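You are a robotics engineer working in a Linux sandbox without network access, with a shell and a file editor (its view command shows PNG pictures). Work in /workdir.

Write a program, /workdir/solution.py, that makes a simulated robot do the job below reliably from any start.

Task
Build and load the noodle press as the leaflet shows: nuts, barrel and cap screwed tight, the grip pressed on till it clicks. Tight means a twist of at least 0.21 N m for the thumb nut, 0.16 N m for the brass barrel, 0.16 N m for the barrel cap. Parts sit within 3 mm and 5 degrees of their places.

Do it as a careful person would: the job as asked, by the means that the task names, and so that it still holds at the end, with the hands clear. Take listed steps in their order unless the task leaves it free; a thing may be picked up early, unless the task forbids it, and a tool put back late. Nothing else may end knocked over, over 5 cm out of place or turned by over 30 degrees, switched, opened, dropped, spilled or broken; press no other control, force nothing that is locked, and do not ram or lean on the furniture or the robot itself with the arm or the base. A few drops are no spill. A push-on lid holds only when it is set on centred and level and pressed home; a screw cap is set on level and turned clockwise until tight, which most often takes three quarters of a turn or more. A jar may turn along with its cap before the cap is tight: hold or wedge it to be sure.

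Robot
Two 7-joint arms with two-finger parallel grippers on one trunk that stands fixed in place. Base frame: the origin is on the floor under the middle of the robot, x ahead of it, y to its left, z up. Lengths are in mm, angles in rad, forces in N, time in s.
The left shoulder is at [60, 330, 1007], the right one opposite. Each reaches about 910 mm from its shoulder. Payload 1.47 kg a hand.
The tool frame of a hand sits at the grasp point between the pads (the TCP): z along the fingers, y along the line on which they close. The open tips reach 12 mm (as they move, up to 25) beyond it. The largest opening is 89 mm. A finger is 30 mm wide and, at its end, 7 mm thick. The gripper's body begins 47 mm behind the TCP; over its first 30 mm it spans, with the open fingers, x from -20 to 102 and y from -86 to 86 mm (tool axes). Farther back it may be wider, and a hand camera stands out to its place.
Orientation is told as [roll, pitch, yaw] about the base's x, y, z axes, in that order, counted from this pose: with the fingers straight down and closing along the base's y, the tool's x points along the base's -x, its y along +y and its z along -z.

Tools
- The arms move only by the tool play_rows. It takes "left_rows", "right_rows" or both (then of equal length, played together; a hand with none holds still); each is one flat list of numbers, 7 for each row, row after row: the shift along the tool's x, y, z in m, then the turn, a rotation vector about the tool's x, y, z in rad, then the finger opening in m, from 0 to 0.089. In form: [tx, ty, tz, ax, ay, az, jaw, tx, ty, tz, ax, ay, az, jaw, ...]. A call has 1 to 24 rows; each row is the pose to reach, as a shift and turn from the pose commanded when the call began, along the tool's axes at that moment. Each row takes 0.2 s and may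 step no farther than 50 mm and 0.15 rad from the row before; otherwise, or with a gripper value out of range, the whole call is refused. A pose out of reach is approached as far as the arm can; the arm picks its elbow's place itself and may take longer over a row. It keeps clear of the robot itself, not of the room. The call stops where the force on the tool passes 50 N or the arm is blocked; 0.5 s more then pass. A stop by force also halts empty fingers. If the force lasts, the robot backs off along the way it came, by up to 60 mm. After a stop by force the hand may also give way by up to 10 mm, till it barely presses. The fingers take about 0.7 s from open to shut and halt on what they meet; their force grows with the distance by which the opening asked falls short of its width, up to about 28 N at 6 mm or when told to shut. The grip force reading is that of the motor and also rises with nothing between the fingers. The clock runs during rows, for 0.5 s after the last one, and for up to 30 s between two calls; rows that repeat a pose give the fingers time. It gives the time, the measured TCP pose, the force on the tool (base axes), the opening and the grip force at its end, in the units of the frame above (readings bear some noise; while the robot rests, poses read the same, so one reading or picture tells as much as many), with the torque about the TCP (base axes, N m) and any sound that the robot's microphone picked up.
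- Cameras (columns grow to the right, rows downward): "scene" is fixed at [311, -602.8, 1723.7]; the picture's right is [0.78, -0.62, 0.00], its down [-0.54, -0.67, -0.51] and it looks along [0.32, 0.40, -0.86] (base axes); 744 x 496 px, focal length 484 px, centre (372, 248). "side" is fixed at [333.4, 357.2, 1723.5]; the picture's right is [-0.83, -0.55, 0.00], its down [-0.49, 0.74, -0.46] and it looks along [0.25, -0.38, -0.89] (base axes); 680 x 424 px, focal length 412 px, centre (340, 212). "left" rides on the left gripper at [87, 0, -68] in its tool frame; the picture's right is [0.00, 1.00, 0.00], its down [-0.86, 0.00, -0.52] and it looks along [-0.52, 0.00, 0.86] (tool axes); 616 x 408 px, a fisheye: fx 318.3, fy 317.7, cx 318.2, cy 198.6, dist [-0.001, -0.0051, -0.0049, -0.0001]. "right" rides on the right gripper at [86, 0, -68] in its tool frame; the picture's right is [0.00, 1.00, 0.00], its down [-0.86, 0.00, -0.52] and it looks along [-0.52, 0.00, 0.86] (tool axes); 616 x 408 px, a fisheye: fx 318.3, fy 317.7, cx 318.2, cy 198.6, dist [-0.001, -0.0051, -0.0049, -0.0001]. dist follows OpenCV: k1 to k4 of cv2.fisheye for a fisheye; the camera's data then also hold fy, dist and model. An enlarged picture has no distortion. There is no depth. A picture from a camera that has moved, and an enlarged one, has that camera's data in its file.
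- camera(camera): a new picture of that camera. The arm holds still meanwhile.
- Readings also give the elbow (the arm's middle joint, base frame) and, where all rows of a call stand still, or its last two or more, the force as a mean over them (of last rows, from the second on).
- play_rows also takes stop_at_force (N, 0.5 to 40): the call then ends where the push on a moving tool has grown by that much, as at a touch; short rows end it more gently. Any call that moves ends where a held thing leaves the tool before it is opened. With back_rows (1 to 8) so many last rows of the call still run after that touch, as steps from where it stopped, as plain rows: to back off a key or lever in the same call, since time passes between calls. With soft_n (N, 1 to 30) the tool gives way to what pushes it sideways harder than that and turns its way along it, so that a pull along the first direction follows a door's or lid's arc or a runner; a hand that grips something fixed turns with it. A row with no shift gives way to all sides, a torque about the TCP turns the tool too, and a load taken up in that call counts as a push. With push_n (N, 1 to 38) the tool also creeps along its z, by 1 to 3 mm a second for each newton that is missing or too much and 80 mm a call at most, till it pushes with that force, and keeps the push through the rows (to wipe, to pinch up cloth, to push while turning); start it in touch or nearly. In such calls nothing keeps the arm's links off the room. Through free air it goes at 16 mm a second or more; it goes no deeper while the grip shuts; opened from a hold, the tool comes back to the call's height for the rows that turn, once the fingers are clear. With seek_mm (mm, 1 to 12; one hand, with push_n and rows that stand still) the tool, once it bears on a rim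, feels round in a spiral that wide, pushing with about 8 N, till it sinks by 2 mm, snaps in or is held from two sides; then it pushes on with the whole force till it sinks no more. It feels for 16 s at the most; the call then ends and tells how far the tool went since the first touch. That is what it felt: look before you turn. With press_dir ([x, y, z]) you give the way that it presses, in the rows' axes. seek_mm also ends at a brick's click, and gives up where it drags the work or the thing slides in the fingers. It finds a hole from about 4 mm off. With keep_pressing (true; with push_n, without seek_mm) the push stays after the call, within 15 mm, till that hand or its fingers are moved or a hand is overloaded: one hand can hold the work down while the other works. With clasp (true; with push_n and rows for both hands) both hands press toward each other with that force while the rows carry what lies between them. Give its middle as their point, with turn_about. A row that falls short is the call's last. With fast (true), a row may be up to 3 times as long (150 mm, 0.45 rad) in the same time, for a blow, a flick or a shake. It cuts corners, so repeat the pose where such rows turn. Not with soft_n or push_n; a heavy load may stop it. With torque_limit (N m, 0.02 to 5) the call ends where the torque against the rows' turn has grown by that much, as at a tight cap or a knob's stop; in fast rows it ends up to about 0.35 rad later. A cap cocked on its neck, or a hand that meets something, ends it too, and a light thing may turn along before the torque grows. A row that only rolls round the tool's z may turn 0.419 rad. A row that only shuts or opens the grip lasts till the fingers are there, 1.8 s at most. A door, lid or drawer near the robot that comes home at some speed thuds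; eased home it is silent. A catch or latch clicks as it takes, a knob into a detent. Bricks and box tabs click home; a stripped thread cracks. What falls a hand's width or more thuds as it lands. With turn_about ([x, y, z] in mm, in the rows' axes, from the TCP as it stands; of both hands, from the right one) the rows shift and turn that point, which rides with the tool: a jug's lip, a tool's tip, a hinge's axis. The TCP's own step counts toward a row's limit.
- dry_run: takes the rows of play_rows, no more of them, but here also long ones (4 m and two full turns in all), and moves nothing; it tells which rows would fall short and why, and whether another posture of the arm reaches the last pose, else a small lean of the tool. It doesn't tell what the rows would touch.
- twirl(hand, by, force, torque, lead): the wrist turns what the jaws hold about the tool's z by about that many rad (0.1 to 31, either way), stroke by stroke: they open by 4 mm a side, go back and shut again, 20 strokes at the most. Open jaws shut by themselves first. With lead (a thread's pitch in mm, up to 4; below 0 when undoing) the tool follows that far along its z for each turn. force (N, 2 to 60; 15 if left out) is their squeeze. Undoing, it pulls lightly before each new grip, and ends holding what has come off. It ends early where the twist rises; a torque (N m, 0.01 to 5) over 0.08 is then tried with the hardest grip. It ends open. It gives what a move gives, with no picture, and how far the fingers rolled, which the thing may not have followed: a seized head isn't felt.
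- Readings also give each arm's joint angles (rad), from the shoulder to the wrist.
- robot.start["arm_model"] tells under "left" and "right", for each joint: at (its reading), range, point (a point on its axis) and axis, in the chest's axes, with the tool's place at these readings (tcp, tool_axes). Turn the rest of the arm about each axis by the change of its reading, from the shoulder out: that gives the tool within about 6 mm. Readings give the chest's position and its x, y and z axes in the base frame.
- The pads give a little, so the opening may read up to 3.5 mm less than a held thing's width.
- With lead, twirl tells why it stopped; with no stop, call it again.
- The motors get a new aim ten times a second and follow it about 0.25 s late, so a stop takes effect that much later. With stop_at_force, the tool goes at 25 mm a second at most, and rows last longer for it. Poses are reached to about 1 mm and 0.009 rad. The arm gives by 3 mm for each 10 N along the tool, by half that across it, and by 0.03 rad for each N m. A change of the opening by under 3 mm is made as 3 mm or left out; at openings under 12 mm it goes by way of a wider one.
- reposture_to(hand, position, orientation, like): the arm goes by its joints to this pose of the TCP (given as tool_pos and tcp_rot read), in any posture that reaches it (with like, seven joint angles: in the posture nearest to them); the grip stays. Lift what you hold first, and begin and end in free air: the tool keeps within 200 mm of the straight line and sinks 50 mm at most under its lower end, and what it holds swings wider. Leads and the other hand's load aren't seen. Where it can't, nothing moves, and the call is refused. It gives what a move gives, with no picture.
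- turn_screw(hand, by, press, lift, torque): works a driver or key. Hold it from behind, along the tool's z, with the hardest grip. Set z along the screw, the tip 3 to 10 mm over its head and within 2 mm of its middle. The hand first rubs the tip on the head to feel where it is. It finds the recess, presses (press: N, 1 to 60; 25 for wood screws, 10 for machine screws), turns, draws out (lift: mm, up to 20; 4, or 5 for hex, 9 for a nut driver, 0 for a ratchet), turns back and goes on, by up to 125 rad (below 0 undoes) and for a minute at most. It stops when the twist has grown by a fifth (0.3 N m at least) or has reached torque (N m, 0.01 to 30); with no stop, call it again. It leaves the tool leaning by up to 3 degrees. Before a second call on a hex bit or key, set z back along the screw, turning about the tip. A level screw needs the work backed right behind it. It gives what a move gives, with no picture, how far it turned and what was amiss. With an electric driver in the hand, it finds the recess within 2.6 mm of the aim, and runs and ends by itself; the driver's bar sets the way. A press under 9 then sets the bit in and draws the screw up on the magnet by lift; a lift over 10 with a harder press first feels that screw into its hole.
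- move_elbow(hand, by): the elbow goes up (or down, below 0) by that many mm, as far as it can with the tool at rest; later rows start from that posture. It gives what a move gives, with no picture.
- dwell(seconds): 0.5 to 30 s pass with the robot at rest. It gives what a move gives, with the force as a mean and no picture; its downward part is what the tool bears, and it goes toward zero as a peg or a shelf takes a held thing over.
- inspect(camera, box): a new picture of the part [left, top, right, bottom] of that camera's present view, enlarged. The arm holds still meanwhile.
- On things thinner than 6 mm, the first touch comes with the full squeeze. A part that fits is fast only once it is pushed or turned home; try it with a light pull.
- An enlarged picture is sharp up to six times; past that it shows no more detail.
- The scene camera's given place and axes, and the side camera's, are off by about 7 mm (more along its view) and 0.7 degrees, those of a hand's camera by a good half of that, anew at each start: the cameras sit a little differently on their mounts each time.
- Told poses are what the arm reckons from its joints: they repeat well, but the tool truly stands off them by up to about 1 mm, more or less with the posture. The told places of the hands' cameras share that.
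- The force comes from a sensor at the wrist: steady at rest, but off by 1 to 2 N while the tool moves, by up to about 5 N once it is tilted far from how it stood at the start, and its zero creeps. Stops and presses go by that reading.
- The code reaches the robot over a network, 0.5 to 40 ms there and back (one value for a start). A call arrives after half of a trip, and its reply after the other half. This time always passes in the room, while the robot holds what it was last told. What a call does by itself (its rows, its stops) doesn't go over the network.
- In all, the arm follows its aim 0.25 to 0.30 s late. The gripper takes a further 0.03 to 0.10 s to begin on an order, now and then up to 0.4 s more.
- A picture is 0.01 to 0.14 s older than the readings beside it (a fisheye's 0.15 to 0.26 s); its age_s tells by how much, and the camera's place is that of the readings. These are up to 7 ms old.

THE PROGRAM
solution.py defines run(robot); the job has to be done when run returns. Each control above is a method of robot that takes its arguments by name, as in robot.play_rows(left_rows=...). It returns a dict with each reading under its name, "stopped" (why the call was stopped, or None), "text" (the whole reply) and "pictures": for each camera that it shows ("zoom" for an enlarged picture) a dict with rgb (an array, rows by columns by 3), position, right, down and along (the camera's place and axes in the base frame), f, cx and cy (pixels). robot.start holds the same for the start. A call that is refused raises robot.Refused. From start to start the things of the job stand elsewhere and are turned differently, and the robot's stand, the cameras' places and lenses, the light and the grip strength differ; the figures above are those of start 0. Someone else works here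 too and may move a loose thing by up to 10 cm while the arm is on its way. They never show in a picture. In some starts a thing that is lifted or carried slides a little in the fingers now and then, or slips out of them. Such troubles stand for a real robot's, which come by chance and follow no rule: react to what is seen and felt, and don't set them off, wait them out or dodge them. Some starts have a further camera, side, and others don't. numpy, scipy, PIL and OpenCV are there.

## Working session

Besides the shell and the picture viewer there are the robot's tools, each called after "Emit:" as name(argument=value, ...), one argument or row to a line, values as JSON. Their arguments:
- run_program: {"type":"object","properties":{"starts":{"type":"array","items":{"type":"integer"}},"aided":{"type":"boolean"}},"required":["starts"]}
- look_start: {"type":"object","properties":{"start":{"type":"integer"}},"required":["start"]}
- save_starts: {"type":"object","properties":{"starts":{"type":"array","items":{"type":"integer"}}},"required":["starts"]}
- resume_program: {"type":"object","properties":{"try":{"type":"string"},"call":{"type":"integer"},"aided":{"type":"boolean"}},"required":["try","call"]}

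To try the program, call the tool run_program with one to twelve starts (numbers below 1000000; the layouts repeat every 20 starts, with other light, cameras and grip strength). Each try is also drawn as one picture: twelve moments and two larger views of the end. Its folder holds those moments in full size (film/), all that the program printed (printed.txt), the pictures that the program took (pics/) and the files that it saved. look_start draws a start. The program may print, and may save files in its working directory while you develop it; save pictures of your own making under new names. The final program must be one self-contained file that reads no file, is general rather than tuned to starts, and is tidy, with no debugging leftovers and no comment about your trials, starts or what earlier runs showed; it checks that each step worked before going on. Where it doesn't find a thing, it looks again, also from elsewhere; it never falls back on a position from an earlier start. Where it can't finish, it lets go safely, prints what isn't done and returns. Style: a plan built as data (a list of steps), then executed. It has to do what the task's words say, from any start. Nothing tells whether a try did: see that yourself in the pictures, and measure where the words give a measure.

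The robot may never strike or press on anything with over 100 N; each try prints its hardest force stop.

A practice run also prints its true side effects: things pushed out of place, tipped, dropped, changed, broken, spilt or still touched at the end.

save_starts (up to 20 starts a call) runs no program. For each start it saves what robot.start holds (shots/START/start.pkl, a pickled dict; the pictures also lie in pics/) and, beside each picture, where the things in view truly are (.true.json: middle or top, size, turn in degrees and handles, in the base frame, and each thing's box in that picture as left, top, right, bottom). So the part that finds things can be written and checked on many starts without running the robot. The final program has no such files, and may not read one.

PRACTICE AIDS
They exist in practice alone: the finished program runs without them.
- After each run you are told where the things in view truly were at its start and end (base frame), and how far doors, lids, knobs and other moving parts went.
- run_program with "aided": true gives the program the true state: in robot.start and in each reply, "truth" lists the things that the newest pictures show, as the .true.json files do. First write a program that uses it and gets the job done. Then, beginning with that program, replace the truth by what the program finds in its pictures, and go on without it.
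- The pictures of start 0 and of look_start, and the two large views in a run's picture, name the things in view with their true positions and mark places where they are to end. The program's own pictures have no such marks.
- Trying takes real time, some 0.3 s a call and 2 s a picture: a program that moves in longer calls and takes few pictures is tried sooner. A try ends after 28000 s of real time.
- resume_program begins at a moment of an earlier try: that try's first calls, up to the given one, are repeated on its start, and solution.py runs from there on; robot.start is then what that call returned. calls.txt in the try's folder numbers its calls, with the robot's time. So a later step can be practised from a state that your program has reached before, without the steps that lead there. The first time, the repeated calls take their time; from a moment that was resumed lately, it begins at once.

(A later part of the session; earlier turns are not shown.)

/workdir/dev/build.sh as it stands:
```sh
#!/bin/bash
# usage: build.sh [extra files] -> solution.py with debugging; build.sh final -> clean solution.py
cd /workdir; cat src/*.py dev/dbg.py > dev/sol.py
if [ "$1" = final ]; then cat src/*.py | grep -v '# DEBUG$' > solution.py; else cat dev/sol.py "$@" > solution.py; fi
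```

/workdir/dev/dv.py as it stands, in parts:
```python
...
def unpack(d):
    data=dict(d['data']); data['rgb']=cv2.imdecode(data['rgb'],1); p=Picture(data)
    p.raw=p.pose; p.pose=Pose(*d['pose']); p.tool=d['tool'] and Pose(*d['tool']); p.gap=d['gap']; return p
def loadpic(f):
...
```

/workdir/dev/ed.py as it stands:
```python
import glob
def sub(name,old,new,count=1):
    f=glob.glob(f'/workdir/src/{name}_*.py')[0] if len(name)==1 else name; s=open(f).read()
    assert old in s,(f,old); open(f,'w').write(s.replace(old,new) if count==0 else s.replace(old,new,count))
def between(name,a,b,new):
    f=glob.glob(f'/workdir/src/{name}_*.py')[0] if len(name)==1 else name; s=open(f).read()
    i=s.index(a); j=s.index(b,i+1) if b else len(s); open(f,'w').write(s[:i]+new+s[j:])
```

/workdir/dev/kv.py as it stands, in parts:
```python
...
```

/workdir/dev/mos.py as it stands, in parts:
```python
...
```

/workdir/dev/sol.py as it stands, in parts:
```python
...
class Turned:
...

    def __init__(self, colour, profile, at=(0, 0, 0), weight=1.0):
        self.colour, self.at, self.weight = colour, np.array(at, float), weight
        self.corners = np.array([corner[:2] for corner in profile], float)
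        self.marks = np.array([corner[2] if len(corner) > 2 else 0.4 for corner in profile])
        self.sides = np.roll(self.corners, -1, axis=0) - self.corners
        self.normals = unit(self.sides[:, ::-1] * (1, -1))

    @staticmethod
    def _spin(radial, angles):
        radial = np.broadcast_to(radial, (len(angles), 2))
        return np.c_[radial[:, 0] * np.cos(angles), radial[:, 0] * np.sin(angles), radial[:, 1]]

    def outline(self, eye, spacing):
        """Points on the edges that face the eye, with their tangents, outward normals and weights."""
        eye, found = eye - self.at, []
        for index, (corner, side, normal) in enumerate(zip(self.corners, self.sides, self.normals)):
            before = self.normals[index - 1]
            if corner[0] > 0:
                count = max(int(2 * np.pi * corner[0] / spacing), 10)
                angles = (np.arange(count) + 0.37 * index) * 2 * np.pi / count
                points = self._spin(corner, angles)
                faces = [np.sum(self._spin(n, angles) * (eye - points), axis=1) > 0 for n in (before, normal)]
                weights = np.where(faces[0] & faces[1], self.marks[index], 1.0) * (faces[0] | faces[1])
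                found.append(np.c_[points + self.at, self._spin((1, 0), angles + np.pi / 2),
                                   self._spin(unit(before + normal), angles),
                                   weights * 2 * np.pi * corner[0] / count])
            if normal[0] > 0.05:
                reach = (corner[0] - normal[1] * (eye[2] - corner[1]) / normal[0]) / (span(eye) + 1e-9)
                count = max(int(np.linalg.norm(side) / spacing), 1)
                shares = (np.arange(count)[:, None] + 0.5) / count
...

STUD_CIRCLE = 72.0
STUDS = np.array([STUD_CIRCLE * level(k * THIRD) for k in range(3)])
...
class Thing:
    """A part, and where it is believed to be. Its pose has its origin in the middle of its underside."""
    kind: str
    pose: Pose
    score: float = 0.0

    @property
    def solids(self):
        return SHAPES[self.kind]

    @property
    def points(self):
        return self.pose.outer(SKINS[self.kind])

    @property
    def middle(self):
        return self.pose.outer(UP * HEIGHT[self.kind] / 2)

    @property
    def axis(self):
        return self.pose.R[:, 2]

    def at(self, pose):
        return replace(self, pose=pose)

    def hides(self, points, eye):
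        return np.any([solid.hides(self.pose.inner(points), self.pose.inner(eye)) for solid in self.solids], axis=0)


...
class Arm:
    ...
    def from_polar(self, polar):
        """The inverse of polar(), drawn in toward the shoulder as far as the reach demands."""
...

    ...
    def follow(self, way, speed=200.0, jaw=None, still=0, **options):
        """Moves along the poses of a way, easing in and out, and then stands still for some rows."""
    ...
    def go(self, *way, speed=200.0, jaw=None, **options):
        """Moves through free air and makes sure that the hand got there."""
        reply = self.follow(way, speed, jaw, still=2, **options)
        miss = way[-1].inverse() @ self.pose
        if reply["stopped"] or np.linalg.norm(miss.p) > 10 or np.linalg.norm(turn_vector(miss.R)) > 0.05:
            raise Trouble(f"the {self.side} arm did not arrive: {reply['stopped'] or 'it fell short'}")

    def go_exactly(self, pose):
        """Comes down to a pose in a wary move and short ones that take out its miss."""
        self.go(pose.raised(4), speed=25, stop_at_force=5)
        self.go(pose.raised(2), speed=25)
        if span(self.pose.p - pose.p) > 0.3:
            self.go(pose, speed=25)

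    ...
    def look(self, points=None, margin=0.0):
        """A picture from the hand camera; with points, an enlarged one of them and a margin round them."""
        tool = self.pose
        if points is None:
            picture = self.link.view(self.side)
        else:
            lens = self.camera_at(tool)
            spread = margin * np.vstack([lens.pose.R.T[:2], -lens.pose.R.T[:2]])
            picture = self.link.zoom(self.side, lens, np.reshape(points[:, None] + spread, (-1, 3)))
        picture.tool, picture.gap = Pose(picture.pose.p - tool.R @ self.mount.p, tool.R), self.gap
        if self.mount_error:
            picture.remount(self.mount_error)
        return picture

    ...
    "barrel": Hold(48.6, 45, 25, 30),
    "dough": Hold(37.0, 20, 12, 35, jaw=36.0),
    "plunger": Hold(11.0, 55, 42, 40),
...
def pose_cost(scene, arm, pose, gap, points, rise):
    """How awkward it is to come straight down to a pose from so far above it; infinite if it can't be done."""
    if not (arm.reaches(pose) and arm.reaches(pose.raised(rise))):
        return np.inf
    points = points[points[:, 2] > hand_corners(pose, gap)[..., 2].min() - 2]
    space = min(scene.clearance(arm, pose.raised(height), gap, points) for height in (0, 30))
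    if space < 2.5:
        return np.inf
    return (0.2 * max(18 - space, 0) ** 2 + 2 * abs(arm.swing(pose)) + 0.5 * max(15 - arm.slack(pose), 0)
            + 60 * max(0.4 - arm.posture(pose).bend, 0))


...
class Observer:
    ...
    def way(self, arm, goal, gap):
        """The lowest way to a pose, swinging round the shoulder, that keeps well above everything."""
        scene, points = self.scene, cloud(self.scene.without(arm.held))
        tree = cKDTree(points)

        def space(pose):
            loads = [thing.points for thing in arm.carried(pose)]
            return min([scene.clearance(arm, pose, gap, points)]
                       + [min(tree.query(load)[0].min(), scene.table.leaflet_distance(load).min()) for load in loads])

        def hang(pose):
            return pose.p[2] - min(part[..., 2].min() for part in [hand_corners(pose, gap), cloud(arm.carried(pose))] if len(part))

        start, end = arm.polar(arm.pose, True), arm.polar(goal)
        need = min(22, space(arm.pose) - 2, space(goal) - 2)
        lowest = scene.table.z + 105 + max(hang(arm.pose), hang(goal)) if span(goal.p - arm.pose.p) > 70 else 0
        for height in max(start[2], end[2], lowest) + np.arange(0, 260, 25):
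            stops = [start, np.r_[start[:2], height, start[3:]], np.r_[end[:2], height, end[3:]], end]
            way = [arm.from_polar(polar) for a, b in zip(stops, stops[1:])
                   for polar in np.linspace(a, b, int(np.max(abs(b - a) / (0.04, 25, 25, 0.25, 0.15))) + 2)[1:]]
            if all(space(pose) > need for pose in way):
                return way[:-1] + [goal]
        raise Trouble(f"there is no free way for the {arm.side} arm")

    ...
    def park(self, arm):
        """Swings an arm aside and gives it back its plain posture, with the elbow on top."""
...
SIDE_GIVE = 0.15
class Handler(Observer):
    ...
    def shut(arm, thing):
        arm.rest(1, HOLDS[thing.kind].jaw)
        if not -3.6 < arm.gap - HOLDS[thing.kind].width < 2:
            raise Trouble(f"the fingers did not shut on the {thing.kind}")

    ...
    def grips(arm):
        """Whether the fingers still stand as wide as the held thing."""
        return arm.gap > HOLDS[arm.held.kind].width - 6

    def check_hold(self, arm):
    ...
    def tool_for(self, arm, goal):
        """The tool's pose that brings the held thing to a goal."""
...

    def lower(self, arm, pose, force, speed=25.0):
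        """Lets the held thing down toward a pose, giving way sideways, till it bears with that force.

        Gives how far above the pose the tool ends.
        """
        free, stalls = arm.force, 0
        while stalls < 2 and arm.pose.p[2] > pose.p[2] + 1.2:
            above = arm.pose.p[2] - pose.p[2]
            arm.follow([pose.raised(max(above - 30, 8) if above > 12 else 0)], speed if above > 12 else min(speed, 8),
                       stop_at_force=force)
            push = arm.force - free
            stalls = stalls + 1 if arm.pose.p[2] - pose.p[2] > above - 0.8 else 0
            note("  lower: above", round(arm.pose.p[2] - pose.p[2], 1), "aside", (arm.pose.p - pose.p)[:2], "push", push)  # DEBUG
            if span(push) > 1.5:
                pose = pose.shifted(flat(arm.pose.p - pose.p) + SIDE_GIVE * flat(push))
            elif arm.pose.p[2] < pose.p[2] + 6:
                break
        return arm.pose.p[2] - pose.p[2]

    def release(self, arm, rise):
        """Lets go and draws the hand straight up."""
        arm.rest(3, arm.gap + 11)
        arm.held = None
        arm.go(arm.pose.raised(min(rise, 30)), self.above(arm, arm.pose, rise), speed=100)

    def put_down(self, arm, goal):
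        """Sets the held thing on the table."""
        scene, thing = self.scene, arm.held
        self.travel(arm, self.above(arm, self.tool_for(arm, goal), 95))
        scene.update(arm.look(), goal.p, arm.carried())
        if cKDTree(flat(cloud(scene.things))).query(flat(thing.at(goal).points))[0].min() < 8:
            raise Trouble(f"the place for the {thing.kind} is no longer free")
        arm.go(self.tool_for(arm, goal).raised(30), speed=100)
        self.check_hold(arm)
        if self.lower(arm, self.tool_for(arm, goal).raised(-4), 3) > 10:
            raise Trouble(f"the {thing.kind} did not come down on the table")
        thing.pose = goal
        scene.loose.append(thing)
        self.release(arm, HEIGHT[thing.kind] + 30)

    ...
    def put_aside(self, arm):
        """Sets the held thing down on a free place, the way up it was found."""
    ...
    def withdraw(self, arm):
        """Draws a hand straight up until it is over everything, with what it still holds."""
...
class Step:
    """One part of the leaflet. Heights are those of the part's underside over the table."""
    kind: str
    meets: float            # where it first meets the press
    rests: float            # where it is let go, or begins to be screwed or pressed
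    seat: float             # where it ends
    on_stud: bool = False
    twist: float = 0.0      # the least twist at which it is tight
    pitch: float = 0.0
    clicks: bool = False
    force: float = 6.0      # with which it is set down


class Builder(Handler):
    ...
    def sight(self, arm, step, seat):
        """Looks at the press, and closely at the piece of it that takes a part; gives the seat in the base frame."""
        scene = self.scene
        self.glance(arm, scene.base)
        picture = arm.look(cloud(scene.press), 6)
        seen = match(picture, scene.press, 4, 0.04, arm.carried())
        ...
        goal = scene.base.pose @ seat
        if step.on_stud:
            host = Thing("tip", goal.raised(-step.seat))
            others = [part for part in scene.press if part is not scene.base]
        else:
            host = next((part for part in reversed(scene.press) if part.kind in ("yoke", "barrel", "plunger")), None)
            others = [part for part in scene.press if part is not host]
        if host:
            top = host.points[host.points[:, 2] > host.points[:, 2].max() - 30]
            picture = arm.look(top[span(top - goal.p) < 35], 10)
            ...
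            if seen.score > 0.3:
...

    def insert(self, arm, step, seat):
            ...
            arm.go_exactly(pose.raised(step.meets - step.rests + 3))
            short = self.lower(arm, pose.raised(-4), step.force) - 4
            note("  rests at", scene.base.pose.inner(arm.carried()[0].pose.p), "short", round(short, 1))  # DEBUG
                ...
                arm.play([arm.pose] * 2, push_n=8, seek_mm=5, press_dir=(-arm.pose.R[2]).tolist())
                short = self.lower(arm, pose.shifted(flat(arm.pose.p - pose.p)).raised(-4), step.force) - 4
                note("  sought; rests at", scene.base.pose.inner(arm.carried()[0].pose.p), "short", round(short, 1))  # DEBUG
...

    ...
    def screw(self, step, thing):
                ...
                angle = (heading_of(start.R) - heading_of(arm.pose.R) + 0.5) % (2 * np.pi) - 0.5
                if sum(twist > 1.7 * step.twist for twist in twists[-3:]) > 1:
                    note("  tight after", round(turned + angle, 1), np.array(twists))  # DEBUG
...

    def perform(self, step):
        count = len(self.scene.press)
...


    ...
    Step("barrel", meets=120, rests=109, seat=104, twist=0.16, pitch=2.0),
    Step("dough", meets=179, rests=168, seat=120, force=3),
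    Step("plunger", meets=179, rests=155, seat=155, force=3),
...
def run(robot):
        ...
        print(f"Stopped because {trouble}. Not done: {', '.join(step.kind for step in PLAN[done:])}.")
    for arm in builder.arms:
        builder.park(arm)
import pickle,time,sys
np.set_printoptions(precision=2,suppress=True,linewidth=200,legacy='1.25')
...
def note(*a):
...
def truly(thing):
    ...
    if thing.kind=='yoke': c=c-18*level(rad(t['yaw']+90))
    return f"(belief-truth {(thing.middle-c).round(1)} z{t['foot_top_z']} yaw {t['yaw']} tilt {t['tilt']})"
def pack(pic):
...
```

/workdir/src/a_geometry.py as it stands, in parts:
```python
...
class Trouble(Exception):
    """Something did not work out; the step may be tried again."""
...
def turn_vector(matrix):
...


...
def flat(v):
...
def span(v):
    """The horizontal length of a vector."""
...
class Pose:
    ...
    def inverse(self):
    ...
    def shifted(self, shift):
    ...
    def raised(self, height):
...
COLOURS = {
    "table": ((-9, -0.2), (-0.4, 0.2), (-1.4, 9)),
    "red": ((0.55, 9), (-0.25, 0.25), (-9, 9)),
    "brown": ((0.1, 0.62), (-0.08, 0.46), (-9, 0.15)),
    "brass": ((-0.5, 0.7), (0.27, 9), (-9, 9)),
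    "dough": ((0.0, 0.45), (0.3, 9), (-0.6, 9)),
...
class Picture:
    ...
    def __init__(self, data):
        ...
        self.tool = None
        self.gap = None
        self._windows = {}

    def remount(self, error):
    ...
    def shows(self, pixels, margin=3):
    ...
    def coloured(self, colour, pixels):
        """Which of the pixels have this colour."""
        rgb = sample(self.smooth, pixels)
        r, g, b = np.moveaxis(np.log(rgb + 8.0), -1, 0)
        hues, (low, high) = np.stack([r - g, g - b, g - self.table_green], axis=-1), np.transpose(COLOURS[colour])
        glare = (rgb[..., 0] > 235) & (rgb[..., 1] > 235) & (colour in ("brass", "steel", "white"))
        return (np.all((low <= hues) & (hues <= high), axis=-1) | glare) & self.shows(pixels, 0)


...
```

```bash
cd /workdir; cat runs/018_start6[014]/log.txt runs/018_start75/log.txt > /tmp/all.txt; grep -h "confirm" /tmp/all.txt | sed 's/(belief-truth//; s/z\[.*//' | awk '{$1="";$2="";$3=""; print}' | sort | awk '{printf "%s |", $0; if (NR%3==0) print ""}' | tr -s ' '; echo; grep -h " push [0-9]" /tmp/all.txt; grep -h "host" /tmp/all.txt | awk '{print $4,$NF}' | sort | tr '\n' ' '; echo; grep -h "short\b" /tmp/all.txt | grep rests | awk '{print $NF}' | tr '\n' ' '; grep -h "gone\|heard\|stuck" /tmp/all.txt | cut -c1-150
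```

```text
 barrel [ 0.34 -0.31] 0.64 [0.75 1. ] [ 0.6 0.9 -0.5] | barrel [ 0.43 -0.07] 0.6 [0.69 1. ] [ 1.4 0.9 -0.5] | barrel [0.25 0.09] 0.59 [0.89 0.93] [-0.7 0.9 -0.5] |
 barrel [0.25 0.39] 0.62 [0.7 1. ] [-0.7 1. -0.5] | barrel [0.33 0.95] 0.6 [0.77 1. ] [ 0.1 -0.7 -0.5] | barrel [0.61 0.71] 0.58 [0.8 1. ] [-0.1 0.3 -0.5] |
 cap [ 0.24 -0.91] 0.65 [0.96 0.84] [-0.6 1.9 -0. ] | cap [ 0.29 -0.38] 0.81 [0.97 0.84] [ 0.5 1. -0. ] | cap [0.39 0.97] 0.79 [0.98 0.87] [-0.2 0.3 0. ] |
 cup [ 0.17 -0.64] 0.59 [1. 1.] [ 0.9 0.4 -0.4] | cup [-0.08 1.21] 0.77 [0.99 1. ] [-0.8 0.6 -0.4] | cup [0.17 1.25] 0.79 [1. 1.] [ 0.5 -0.2 -0.4] |
 cup [0.33 0.21] 0.55 [0.99 1. ] [ 0.3 1.5 -0.4] | die [0.41 0.75] 0.87 [0.82 1. ] [-1.3 0. -0. ] | die [0.59 0.71] 0.8 [0.82 1. ] [ 0.4 -0.1 0. ] |
 die [1.02 0.36] 0.86 [0.81 1. ] [-0. 0.5 -0. ] | dough [ 1.15 -4.05] 0.0 [0. 0.4] [-0.3 4.3 -0.7] | dough [0.03 0.49] 0.0 [0. 0.38] [ 1. 0.3 -0.7] |
 dough [0.38 2.43] 0.0 [0. 0.59] [-1.5 -0.8 -0.7] | grip [-0.44 0.76] 0.89 [0.82 1. ] [ 0.3 0.1 -0.5] | leg [ 0.13 -0.78] 0.81 [0.71 0.8 ] [0.7 1.5 0.5] |
 leg [ 0.27 -0.86] 0.92 [0.77 0.76] [-0.4 0.7 0.5] | leg [ 0.47 -0.34] 0.81 [0.66 0.81] [0.8 0.2 0.5] | leg [-0. -0.26] 0.85 [0.79 0.79] [0.9 0.6 0.5] |
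 leg [-0.15 -0.43] 0.86 [0.85 0.77] [-0.1 -0. 0.5] | leg [-0.24 -0.11] 0.79 [0.95 0.83] [0.8 0.2 0.5] | leg [0.1 0.17] 0.85 [0.75 0.83] [0.7 1. 0.5] |
 leg [0.19 0.21] 0.85 [0.68 0.79] [ 0.7 -0.3 0.5] | leg [0.26 0.85] 0.86 [0.8 0.81] [ 0.5 -0.1 0.5] | leg [0.72 0.48] 0.74 [0.71 0.74] [-0.2 -1.5 0.5] |
 nut [ 0.24 -0.22] 0.79 [0.78 0.94] [ 0.2 -0.2 0. ] | nut [ 0.62 -0.13] 0.68 [0.88 0.92] [0.3 0.2 0. ] | nut [ 1.63 -0.59] 0.66 [0.88 0.93] [-0.3 -0.5 0. ] |
 nut [-0.08 0.31] 0.73 [0.82 0.94] [-1.8 0.5 0. ] | nut [-0.11 0.17] 0.62 [0.81 0.98] [ 0.7 -0.6 0. ] | nut [-0.19 0.09] 0.63 [0.94 0.98] [ 0.8 -0.8 0. ] |
 nut [-0.22 0.08] 0.71 [0.77 1. ] [-0.5 1.3 -0. ] | nut [-0.24 -0.26] 0.75 [0.87 0.95] [-0.2 0.6 0. ] | nut [-0.27 -0.54] 0.79 [0.89 1. ] [-0.1 1.4 0. ] |
 nut [-0.31 -0.03] 0.03 [0.03 0.96] [-0.4 -0.6 0. ] | nut [-0.33 0.09] 0.69 [0.8 1. ] [ 0.7 -0.7 -0. ] | nut [-0.34 0.14] 0.65 [0.79 1. ] [1. 0.9 0. ] |
 nut [-0.35 -0.13] 0.71 [0.91 1. ] [ 0.8 0.2 -0. ] | nut [-0.55 -0.12] 0.75 [0.96 0.99] [ 0.5 -0.4 0. ] | nut [-0.56 0.8 ] 0.72 [0.8 1. ] [ 1. 0.3 -0. ] |
 nut [-0.72 0.07] 0.66 [0.87 1. ] [-0.2 -0.2 -0. ] | nut [0.01 0.39] 0.71 [0.8 1. ] [ 1.2 0.1 -0. ] | nut [0.12 0.12] 0.14 [0.14 1. ] [ 0.4 0. -0. ] |
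 nut [0.34 0.42] 0.05 [0.05 0.99] [ 0.2 -0.1 -0. ] | nut [0.56 1.15] 0.64 [0.93 0.9 ] [ 0.3 -1.1 0. ] | nut [0.87 0.94] 0.73 [0.85 0.93] [-1. -1.3 0. ] |
 nut [1.69 0.11] 0.69 [0.92 0.94] [-1.9 0.1 0. ] | plunger [ 0.22 -0.84] 0.74 [0.75 0.67] [ 0.7 1.3 -0.5] | plunger [-0.28 -0.01] 0.63 [0.74 0.62] [ 1.6 -0.1 -0.5] |
 plunger [0.93 0.81] 0.64 [0.65 0.85] [-1.3 0.2 -0.5] | yoke [ 0.23 -0.14] 0.7 [0.84 0.94] [-0.8 -0. 0. ] | yoke [ 0.31 -0.51] 0.53 [0.78 0.92] [ 0.5 -0.2 0. ] |
 yoke [-0.46 0.26] 0.58 [0.63 0.94] [0.8 0.4 0. ] | yoke [0.9 0.45] 0.55 [0.73 0.78] [ 0.2 -0.2 -0. ] |
[645 1151s]   push 14 snap [ 0.9  0.7 -1.1] 43.2
barrel 0.48 barrel 0.51 barrel 0.53 barrel 0.55 barrel 0.55 barrel 0.58 plunger 0.0 plunger 0.55 plunger 0.63 tip 0.62 tip 0.68 tip 0.71 tip 0.72 tip 0.72 tip 0.73 tip 0.73 tip 0.73 tip 0.75 tip 0.76 tip 0.76 tip 0.76 tip 0.77 tip 0.78 tip 0.8 tip 0.8 tip 0.83 tip 0.83 tip 0.84 tip 0.87 tip 0.87 tip 0.88 tip 0.9 yoke 0.45 yoke 0.5 yoke 0.55 yoke 0.58 yoke 0.58 yoke 0.63 
0.3 0.2 0.1 0.1 -0.1 0.5 0.3 0.6 -0.5 0.1 -3.7 -0.5 -0.2 0.0 -0.2 0.1 -0.1 -0.1 0.5 0.3 -0.1 0.5 -3.9 -0.7 1.7 -0.1 0.8 0.0 0.0 0.5 -0.3 -3.4 0.1 0.5 -0.4 0.0 -4.0 -0.4 0.3 -0.3 1.2 -0.1 -0.2 -0.1 0.4 0.3 [643 1158s]    > play_rows heard: thud | stopped in row 20 (right hand): the held thing left the tool; the commanded pose is now the measured one
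[143 256s]   gone yoke [ 747. -353.  750.] 0.73
[480 886s]   gone dough [ 484. -682.  757.] 0.73
[645 1151s]    > play_rows heard: snap
[187 320s]   gone yoke [722. 172. 750.] 0.71
[140 262s]   gone grip
```

```bash
cd /workdir; grep -h "  hold" runs/018_start6[01]/log.txt | sed 's/(belief-truth//; s/z\[.*tilt//' | awk '{$1="";$2="";$3="";$5=""; print}' | sort -s -k1,1 | tr -s ' ' | sed -E 's/([0-9]\.[0-9])[0-9]+([] ])/\1\2/g'
```

```text
 barrel 48.7 [-0.5 -0.3 -0.2] -0.3 q 0.4 [-3.7 0.0 -6.8] 4.3 q 0.3 col 0.9 [-0. -1.1 -0.4] 94)
 barrel 48.7 [-0.7 -0.4 -0.0] -0.0 q 0.3 [-1.9 -0.3 -0.6] -0.1 q 0.4 col 0.9 [-0.4 -1.4 -0.1] 94)
 barrel 48.4 [-0.3 0.4 -1.0] -0.3 q 0.6 [-0.3 0.4 -1.1] -0.0 q 0.6 col 0.9 [-0.1 -0.1 -0.2] 94)
 barrel 48.4 [-0.1 -0.0 -0.1] 0.4 q 0.5 [-0.1 -0.0 -0.1] 0.4 q 0.5 col 0.8 [ 0.5 0.6 -1.2] 1)
 barrel 48.1 [ 0.0 -0.5 -0.1] -0.5 q 0.6 [ 0.0 -0.5 -0.1] -0.5 q 0.6 col 0.9 [1.7 0.1 0.3] 0)
 barrel 48.1 [-0.1 -0.4 -0.3 ] 0.5 q 0.5 [ 0.4 -0.3 0. ] -0.5 q 0.6 col 0.9 [ 1.8 0.5 -0.7] 1)
 barrel 48.3 [ 0.4 -0.2 0.0] 0.3 q 0.5 [-3.4 0.0 -8.1] 4.2 q 0.4 col 0.9 [0.9 0.2 1.6] 93)
 barrel 48.3 [-0.6 -0.2 -0.8] 1.1 q 0.5 [-1.2 -0.2 -1.9] 1.7 q 0.7 col 0.9 [-0.1 -1.2 2.3] 93)
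 barrel 48.0 [-0.3 -0.2 -0.9] -0.6 q 0.7 [-0.4 -0.2 -0.7] -1.0 q 0.7 col 0.9 [-0.1 1.8 0.8] 94)
 barrel 48.0 [-0.2 -0.9 0.4] 0.2 q 0.6 [ 1.0 -0.9 1.0] -0.7 q 0.6 col 0.7 [ 0.3 0.2 -1.5] 0)
 barrel 48.6 [0.2 0.0 0.0] -0.2 q 0.4 [4.3 0. 2.4] 0.2 q 0.4 col 0.9 [ 1.2 -0. 0.2] 0)
 barrel 48.6 [-0.1 -0.7 -0.2] -0.6 q 0.7 [-0.9 -0.4 -1.2] -0.1 q 0.5 col 0.9 [ 0.9 -0.2 -0.2] 0)
 cap 54.4 [-0.7 -0.3 -0.7] -0.0 q 0.8 [-0.7 -0.3 -0.7 ] 0.0 q 0.8 col 0.9 [-0.1 -0.3 -0.6] 0)
 cap 54.4 [-0.2 -0.9 -0.7] 0.0 q 0.8 [-0.6 -0.7 -1.2] -0.6 q 0.8 col 0.9 [ 0.1 -0.3 -0.1] 1)
 cup 80.3 [-0.6 -0.7 -0.1] 0.6 q 0.3 [-2.4 0.1 -1. ] 0.0 q 0.3 col 0.9 [ 2.2 0.1 -0. ] 0)
 cup 80.3 [-0.4 0.1 -0.4] 0.5 q 0.4 [-0.4 0.1 -0.4] 0.5 q 0.4 col 0.8 [1.3 1.9 0.4] 1)
 cup 79.7 [-1.1 -0.3 -0.9] 0.1 q 0.3 [-1.2 -0.2 -0.7 ] 0.8 q 0.3 col 0.8 [ 1.2 -0.4 0.3] 0)
 cup 79.7 [-0.3 0.0 -0.8] 0.5 q 0.4 [-0.8 -0.5 -1.6] -0.4 q 0.4 col 0.8 [ 0.3 1. -0.1] 0)
 die 39.1 [-0.2 -0.0 0.1] -0.0 q 0.8 [-0.2 -0.0 0.1] -0.0 q 0.8 col 0.7 [ 1.1 0.2 -0.9] 1)
 die 39.1 [-0.2 0.1 0.0] -0.2 q 0.8 [-0.2 0.1 0.0] -0.2 q 0.8 col 0.7 [ 1.5 0.3 -0.5] 1)
 die 40.0 [-1.3 -0.8 -1.8] -1.2 q 0.5 [-1.3 -0.2 -0.9 ] 1.9 q 0.4 col 0.8 [ 0.3 -0.6 0.2] 0)
 die 40.0 [ 0.4 -1. -0.2 ] 0.3 q 0.7 [ 2.8 -0.4 2.1] 1.5 q 0.5 col 0.7 [-0.1 -0.5 0.3] 1)
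 dough 36.0 [ 0.2 0.0 -0.2] 1.0 q 0.5 [-0.3 -0.3 -0.8] -0.2 q 0.6 col 0.4 [ 1.7 -0.6 0.5] 0)
 dough 36.0 [-1.2 -0.1 -0.8] -0.3 q 0.5 [-3.0 0.0 -2.0] -1.0 q 0.5 col 0.6 [ 1.8 0.2 -0.5] 0)
 dough 35.8 [ 0.1 -1.0 -0.5] -0.0 q 0.8 [ 0.1 -0.9 -0.6] -0.0 q 0.8 col 0.8 [ 0.3 -0.5 0.5] 1)
 dough 35.8 [ 0.1 -0.9 -0.4] -0.2 q 0.8 [ 0.1 -0.9 -0.4] -0.2 q 0.8 col 0.8 [-0.1 0.4 0.4] 0)
 grip 43.2 [-0.1 -0.5 0.1] -0.0 q 0.8 [-0.1 -0.5 0.1] -0.0 q 0.8 col 0.8 [ 0.1 0.7 -0.2] 0)
 grip 43.2 [ 0.4 -0.8 0.4] -0.0 q 0.6 [6.3 0.0 4.8] 9.3 q 0.4 col 0.9 [-0. 0.1 0.1] 0)
 leg 18.0 [-0.5 0.2 -0.6] 0.5 q 0.5 [-0.4 0.2 -0.5] 0.5 q 0.5 col 0.6 [ 0.6 -0.2 -0.5] 1)
 leg 18.0 [0.1 0.3 0.4] -0.4 q 0.6 [0.2 0.3 0.5 ] -0.4 q 0.6 col 0.7 [ 0.5 -0.9 0. ] 0)
 leg 16.8 [-0.6 0.1 -2.3] 0.9 q 0.6 [1.3 0.1 1.7] -0.5 q 0.7 col 0.1 [ 0.3 -0.2 -0.2] 1)
 leg 16.8 [ 0.3 -0.1 0.5] -0.1 q 0.6 [ 0.9 -0.0 1.9] -0.5 q 0.6 col 0.2 [ 0.5 -0.2 0. ] 1)
 leg 17.7 [-0.3 0.2 -0.2] -0.1 q 0.6 [0.0 0.1 1.5] -0.3 q 0.7 col 0.3 [ 1.2 -0.8 -0.1] 0)
 leg 17.7 [ 0.3 -0.0 0.9] -0.1 q 0.8 [0.2 0.0 0.9 ] -0.2 q 0.8 col 0.6 [ 0.7 -0.8 0.7] 0)
 leg 17.6 [-0.0 -0.7 -0.7] 0.4 q 0.5 [ 0.1 -0.6 -0.4] 0.2 q 0.5 col 0.5 [-0.4 0.5 -0.7] 1)
 leg 17.6 [-1. -0.8 -2.0] 1.2 q 0.6 [-0.3 -0.7 -1.3] 0.7 q 0.6 col 0.6 [-1. 0.1 -0.1] 0)
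 leg 16.6 [-1.0 -0.7 -2.3] 1.2 q 0.6 [-5.8 -0.2 -8.9] 3.4 q 0.4 col 0.5 [-0.2 0.3 -0.6] 0)
 leg 16.6 [-0.3 0.1 -0.6] 0.6 q 0.3 [ -8.8 -0.0 -11.6] 6.2 q 0.3 col 0.7 [-0.7 0. -0.2] 0)
 leg 17.9 [-0.0 -0.2 -0.2] -0.1 q 0.4 [ 0.8 -0.4 0.8] -0.6 q 0.5 col 0.7 [0.7 0.3 0.1] 1)
 leg 17.9 [-0.7 -0.4 -1.0] 0.3 q 0.5 [-0.1 -0.5 -0.2] -0.1 q 0.5 col 0.7 [ 0.6 -0. -0.1] 1)
 nut 29.3 [-0.2 0.1 -0.0] 0.0 q 0.6 [-2.8 0.0 -2.1] -1.4 q 0.7 col 0.8 [ 1. 1.6 -0.3] 0)
 nut 28.1 [-2.3 -0.3 -2.4] -1.4 q 0.6 [-4.4 -0.2 -4.2 ] -3.2 q 0.6 col 0.8 [1.2 0.7 1. ] 0)
 nut 28.1 [-0.3 0.2 -0.8] 0.4 q 0.6 [-0.6 0.3 -0.3] -2.0 q 0.7 col 0.8 [ 0.6 -0.1 -0.3] 0)
 nut 28.1 [-0.2 -0.2 -0.4] -2.5 q 0.7 [-0.2 -0.2 -0.4] -2.6 q 0.7 col 0.8 [ 0.8 -0.7 -0.4] 0)
 nut 27.5 [ 0.1 0.1 -0.3] -1.5 q 0.7 [ 0.0 0.2 -0.3] -1.9 q 0.7 col 0.8 [ 0.8 0.2 -0.2] 1)
 nut 27.5 [ 0.5 -0.2 1.0] -1.4 q 0.6 [ 0.2 -0.2 -0.0] -2.1 q 0.7 col 0.8 [ 0. -0.8 -0.3] 1)
 nut 28.8 [-2.1 -0.9 -1.8] -1.3 q 0.6 [-4.5 -0.5 -3.8] -2.3 q 0.5 col 0.7 [1.5 0.3 0.4] 0)
 nut 28.8 [-1.4 -0.7 -1.0] -1.6 q 0.4 [ 4.9 -0.0 5.5] 7.9 q 0.4 col 0.9 [ 0.6 -0.8 0.2] 0)
 nut 30.1 [-2.4 -0.8 -2.1] -1.4 q 0.6 [-1.8 -0.7 -1.4] 0.7 q 0.5 col 0.8 [ 1. -0.1 0.6] 0)
 nut 30.1 [-1.6 -0.7 -0.9] -1.0 q 0.6 [-2.8 -0.6 -1.9] -1.6 q 0.6 col 0.8 [ 0.8 -0.2 -0.2] 0)
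 nut 28.2 [-1.2 -0.8 -0.7] -0.4 q 0.6 [-0.5 -0.7 0.1] 2.5 q 0.6 col 0.8 [ 0.5 -0.2 -0.8] 0)
 nut 28.2 [-2. -0.5 -1.4] -1.3 q 0.2 [ 1.4 -0.5 2.4] 5.1 q 0.4 col 0.8 [ 0.9 -0.6 -0.1] 1)
 plunger 10.7 [-0.1 -0.4 -0.1 ] -0.4 q 0.6 [-0.1 -0.4 -0.1] -0.4 q 0.6 col 0.8 [ 1.6 -0.9 -0.2] 1)
 plunger 10.7 [ 0.6 -0.3 0.5] -0.6 q 0.6 [ 0.6 -0.3 0.5] -0.6 q 0.6 col 0.9 [ 1.8 0.2 -0.3] 0)
 plunger 10.9 [-0.1 -0.5 0.1] -0.4 q 0.6 [-0.1 -0.6 0.1] -0.4 q 0.7 col 0.7 [-0.2 -0.8 0.1] 0)
 plunger 10.9 [ 0.4 -0.5 0.2] 0.1 q 0.7 [ 0.8 -0.5 0.1] -0.7 q 0.6 col 0.9 [ 0.4 -0. -0.3] 0)
 yoke 66.1 [-0.1 0.6 -0.6 ] -0.4 q 0.6 [-0.1 0.6 -0.6] -0.4 q 0.6 col 0.5 [ 0.8 -0.2 0.1] 0)
 yoke 66.1 [ 0.1 -0.2 -0.1] -0.0 q 0.6 [ 0.1 -0.2 -0.1] -0.0 q 0.5 col 0.7 [ 0.3 -0.5 -0.4] 0)
 yoke 65.9 [-0.4 -0.6 -0.5] 0.1 q 0.7 [-0.4 -0.6 -0.5] 0.1 q 0.7 col 0.7 [ 1.1 1.1 -0.4] 1)
 yoke 65.9 [-0.6 -0.4 -0.6] 0.1 q 0.7 [-0.6 -0.5 -0.6] 0.2 q 0.7 col 0.6 [ 1.5 0.6 -0.2] 0)
```

```bash
cd /workdir; grep "confirm nut.*0\.[01][345] \[" runs/018*/log.txt | cut -c1-60;  grep "confirm dough\|hold dough\|host plunger\|gone grip" runs/018*/log.txt | cut -c1-70
```

```text
runs/018_start61/log.txt:[191 322s]   confirm nut [0.12 0.12
runs/018_start61/log.txt:[391 747s]   confirm nut [-0.31 -0.
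runs/018_start64/log.txt:[408 718s]   confirm nut [0.34 0.42
runs/018_start60/log.txt:[562 1039s]   hold dough gap 36.0 [ 0.24  0.0
runs/018_start60/log.txt:[567 1042s]   hold dough gap 36.0 [-1.28 -0.1
runs/018_start60/log.txt:[576 1057s]   confirm dough [0.03 0.49] 0.0 [
runs/018_start61/log.txt:[523 960s]   hold dough gap 35.8 [ 0.19 -1.01
runs/018_start61/log.txt:[528 963s]   hold dough gap 35.8 [ 0.14 -0.97
runs/018_start61/log.txt:[536 977s]   confirm dough [ 1.15 -4.05] 0.0 
runs/018_start61/log.txt:[579 1035s]   host plunger [-0.08  0.07] 0.63
runs/018_start61/log.txt:[637 1138s]   host plunger [-0.05 -0.09] 0.0
runs/018_start64/log.txt:[626 1090s]   hold dough gap 36.0 [ 0.09 -0.0
runs/018_start64/log.txt:[631 1095s]   hold dough gap 36.0 [-0.49 -0.0
runs/018_start64/log.txt:[640 1109s]   confirm dough [0.38 2.43] 0.0 [
runs/018_start64/log.txt:[678 1162s]   host plunger [0.76 0.68] 0.55
runs/018_start75/log.txt:[140 262s]   gone grip
```

```bash
cd /workdir; python dev/kv.py 4 400 018_start61:191,391,536,637 018_start64:408,640 018_start60:562,576
```

```text
(no output)
```

View /tmp/a.png

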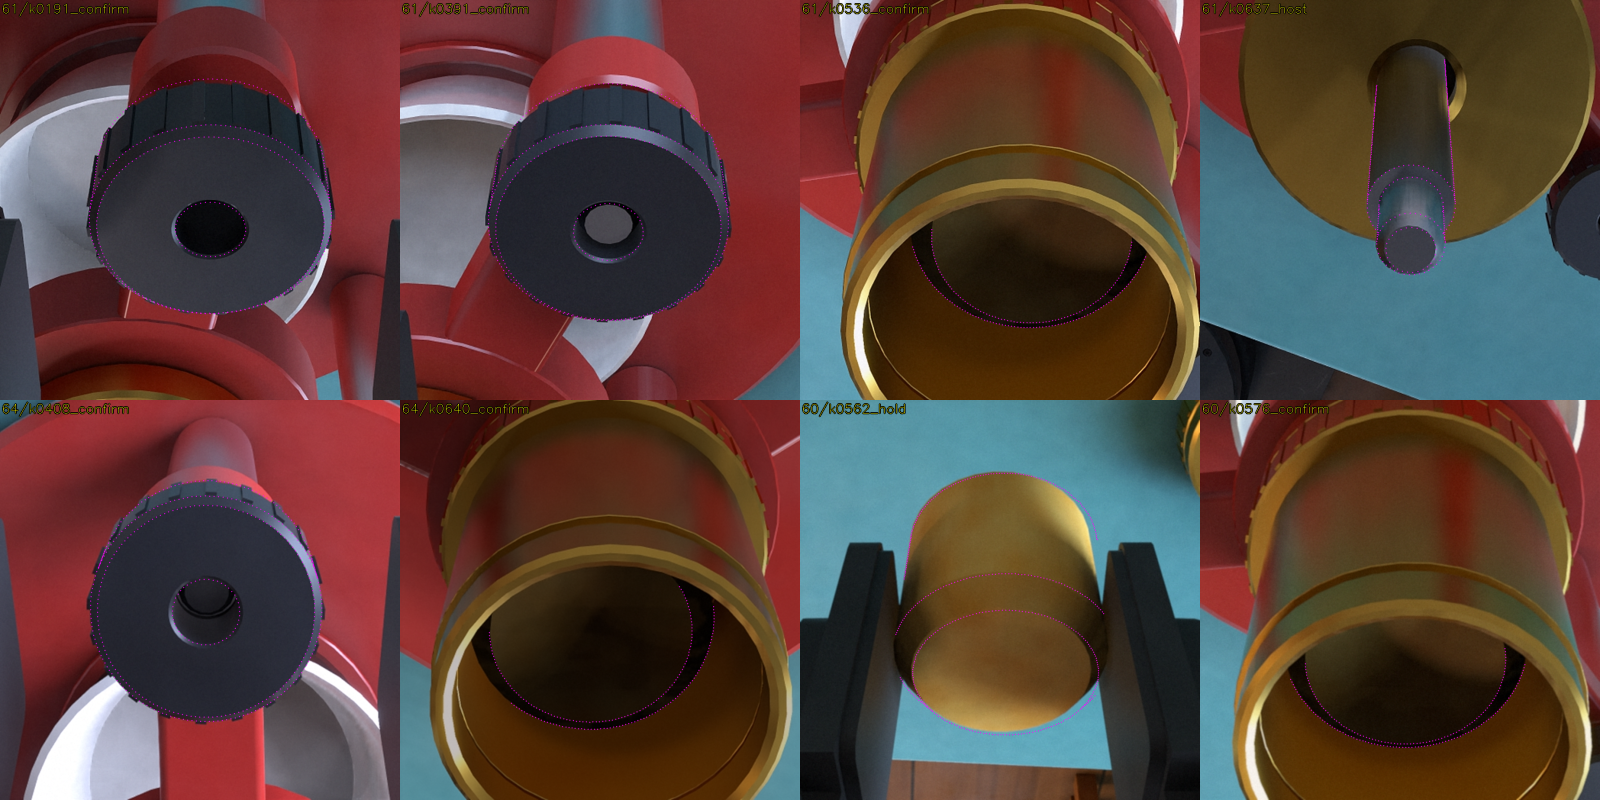

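```bash
cd /workdir/dev; python - <<'E'
from ed import *
sub('a','''        hues, (low, high) = np.stack([r - g, g - b, g - self.table_green], axis=-1), np.transpose(COLOURS[colour])
''','''        hues = [r - g, g - b] if self.close_up else [r - g, g - b, g - self.table_green]
''')
sub('a','''        return (np.all((low <= hues) & (hues <= high), axis=-1) | glare) & self.shows(pixels, 0)''','''        fits = np.all([(low <= hue) & (hue <= high) for hue, (low, high) in zip(hues, COLOURS[colour])], axis=0)
        return (fits | glare) & self.shows(pixels, 0)''')
sub('a','"""Which of the pixels have this colour."""','"""Which of the pixels have this colour; a close-up has no measure for brightness."""')
sub('a','        self.gap = None\n','        self.gap = None\n        self.close_up = False\n')
sub('d','''        if self.mount_error:
            picture.remount''','''        picture.close_up = points is not None
        if self.mount_error:
            picture.remount''')
sub('dv.py',"p.gap=d['gap']; return p","p.gap=d['gap']; p.close_up=p.tool is not None and 'model' not in data; return p")
between('d','        reply = self.follow(way, speed, jaw, still=2, **options)','    def go_exactly','''        for poses in (way, way[-1:]):
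            stopped = self.follow(poses, speed, jaw, still=2, **options)["stopped"]
            miss = way[-1].inverse() @ self.pose
            miss = max(np.linalg.norm(miss.p), 150 * np.linalg.norm(turn_vector(miss.R)))
            if miss < 5 and not stopped:
                return
            note("  missed", (way[-1].inverse() @ self.pose).p, turn_vector((way[-1].inverse() @ self.pose).R), stopped, self.force)  # DEBUG
            if stopped or miss > 25:
                break
        raise Trouble(f"the {self.side} arm did not arrive: {stopped or 'it fell short'}")

''')
between('j','    def lower(self','    def release(','''    @staticmethod
    def lower(arm, pose, force):
        """Lets the held thing down to a pose, giving way sideways, till it bears; gives how far above that it ends."""
        free, stalls, above = arm.force, 0, arm.pose.p[2] - pose.p[2]
        while stalls < 2 and above > 1.5:
            height, speed = (max(above - 30, 4), 25) if above > 8 else (-8, 8)
            stopped = arm.follow([pose.raised(height)], speed, stop_at_force=force)["stopped"]
            before, above, push = above, arm.pose.p[2] - pose.p[2], arm.force - free
            stalls += above > before - 0.8
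            note("  lower: above", round(above, 1), "aside", (arm.pose.p - pose.p)[:2], "push", push, bool(stopped))  # DEBUG
            if span(push) > 1.5:
                pose = pose.shifted(flat(arm.pose.p - pose.p) + SIDE_GIVE * flat(push))
        return above

''')
sub('j','self.lower(arm, self.tool_for(arm, goal).raised(-4), 3) > 10','self.lower(arm, self.tool_for(arm, goal), 3) > 12')
sub('k','self.lower(arm, pose.raised(-4), step.force) - 4','self.lower(arm, pose, step.force)')
sub('k','pose.shifted(flat(arm.pose.p - pose.p)).raised(-4), step.force) - 4','pose.shifted(flat(arm.pose.p - pose.p)), step.force)')
sub('k','force: float = 6.0 ','force: float = 5.0 ')
sub('j','-3.6 < arm.gap','-6.5 < arm.gap')
sub('j','width - 6\n','width - 7.5\n')
sub('h','jaw=36.0','jaw=34.5')
sub('l','rests=168','rests=167')
sub('h','for height in (0, 30))','for height in (0, 30, 65))')
between('i','        need = min(22,','        raise Trouble(f"there is no free way','''        needs = min(1.0, space(arm.pose) - 3), 20.0, min(1.0, space(goal) - 3)
        lowest = scene.table.z + 105 + max(hang(arm.pose), hang(goal)) if span(goal.p - arm.pose.p) > 70 else 0
        if span(goal.p - arm.pose.p) < 10 and max(abs(end - start)[3:]) < 0.05:
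            needs = [min(needs)] * 3
        for height in max(start[2], end[2], lowest) + np.arange(0, 260, 25):
            stops = [start, np.r_[start[:2], height, start[3:]], np.r_[end[:2], height, end[3:]], end]
            counts = [int(np.max(abs(b - a) / (0.04, 25, 25, 0.25, 0.15))) + 2 for a, b in zip(stops, stops[1:])]
            legs = [[arm.from_polar(polar) for polar in np.linspace(*leg)[1:]] for leg in zip(stops, stops[1:], counts)]
            if all(space(pose) > need for leg, need in zip(legs, needs) for pose in leg):
                return [*legs[0], *legs[1], *legs[2][:-1], goal]
''')
sub('k','''        if step.on_stud:
            host = Thing("tip", goal.raised(-step.seat))
            others = [part for part in scene.press if part is not scene.base]
        else:
            host = next((part for part in reversed(scene.press) if part.kind in ("yoke", "barrel", "plunger")), None)
            others = [part for part in scene.press if part is not host]
        if host:
''','''        host = next(part for part in scene.press if part.kind == step.host)
        others = [part for part in scene.press if part is not host]
        if step.on_stud or step.host == "plunger":
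            host = Thing("tip", goal.raised(step.meets - step.seat - STUD_HEIGHT))
        if host is not scene.base:
''')
sub('b','STUD_CIRCLE = 72.0','STUD_CIRCLE, STUD_HEIGHT = 72.0, 118.0')
sub('k','''    kind: str
    meets''','''    kind: str
    host: str               # the part of the press that takes it
    meets''')
for k,h in dict(cup='base',leg='base',yoke='base',nut='base',die='yoke',barrel='yoke',dough='barrel',plunger='barrel',cap='plunger',grip='plunger').items():
    sub('l',f'Step("{k}", ',f'Step("{k}", "{h}", ')
sub('k','''                if sum(twist > 1.7 * step.twist for twist in twists[-3:]) > 1:''','''                if sum(twist > (1.7 if len(twists) < 40 else 1.3) * step.twist for twist in twists[-3:]) > 1:''')
sub('l','''    for arm in builder.arms:
        builder.park(arm)
''','''    builder.retire()
''')
sub('k','''    def perform(self, step):''','''    def retire(self):
        """Lets go safely and takes the hands away."""
        for arm in sorted(self.arms, key=lambda arm: arm.parked):
            try:
                if not arm.parked:
                    self.withdraw(arm)
                if arm.held:
                    self.put_aside(arm)
                self.park(arm)
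            except Trouble as trouble:
                print(f"The {arm.side} hand is not clear, because {trouble}.")

    def perform(self, step):''')
E
cd ..; dev/build.sh; export OMP_NUM_THREADS=1; (python dev/plan.py 0 2 4 5 6 7 8 9 > /tmp/p1.txt 2>&1 &  python dev/plan.py 10 12 13 15 16 18 19 > /tmp/p2.txt 2>&1; wait); cat /tmp/p1.txt /tmp/p2.txt | grep -v "[0-9]s$\|xx"; cat /tmp/p1.txt /tmp/p2.txt | grep -o "FAIL.*\| [a-z]*:[rl][0-9]*/\([7-9][0-9]\|[0-9][0-9][0-9]\)"
```

```text
 ca:r25/160
 do:r40/101
 di:r40/95
 ba:r15/78
 ca:r40/74
 cu:r20/71
 do:r35/109
```

```bash
cd /workdir; ls; ls src dev runs | head -120; wc -l src/*.py; free -m; nproc
```

```text
dev
pics
runs
shots
solution.py
src
start0
dev:
build.sh
cal.py
colstat.py
common.py
dbg.py
det.py
dv.py
e1.py
e2.py
e3.py
e4.py
e5.py
e6.py
e7.py
e8.py
ed.py
fitprof.py
kv.py
layouts.py
lib0.py
mont.py
mos.py
plan.py
prof.py
radial.py
resume.sh
sol.py
top.py

runs:
002_start0
003_start0
004_start0
005_start10
006_start21
006_start24
006_start26
006_start28
006_start29
006_start31
007_start3
008_start40
008_start41
008_start42
008_start43
008_start44
008_start45
008_start46
008_start47
008_start48
008_start49
009_start17
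009_start6
010_start17
010_start4
010_start7
011_start17
012_start17
013_start17
014_start17
015_start17
016_start17
017_start17
018_start60
018_start61
018_start62
018_start63
018_start64
018_start65
018_start68
018_start69
018_start70
018_start72
018_start75
018_start79

src:
a_geometry.py
b_shapes.py
c_table.py
d_arm.py
e_fit.py
f_find.py
g_scene.py
h_plan.py
i_move.py
j_hand.py
k_build.py
l_run.py
  205 src/a_geometry.py
  174 src/b_shapes.py
   75 src/c_table.py
  266 src/d_arm.py
  143 src/e_fit.py
   83 src/f_find.py
  132 src/g_scene.py
  163 src/h_plan.py
  144 src/i_move.py
  157 src/j_hand.py
  247 src/k_build.py
   28 src/l_run.py
 1817 total
               total        used        free      shared  buff/cache   available
Mem:            3984         303        3478          13         426        3680
Swap:              0           0           0
2
```

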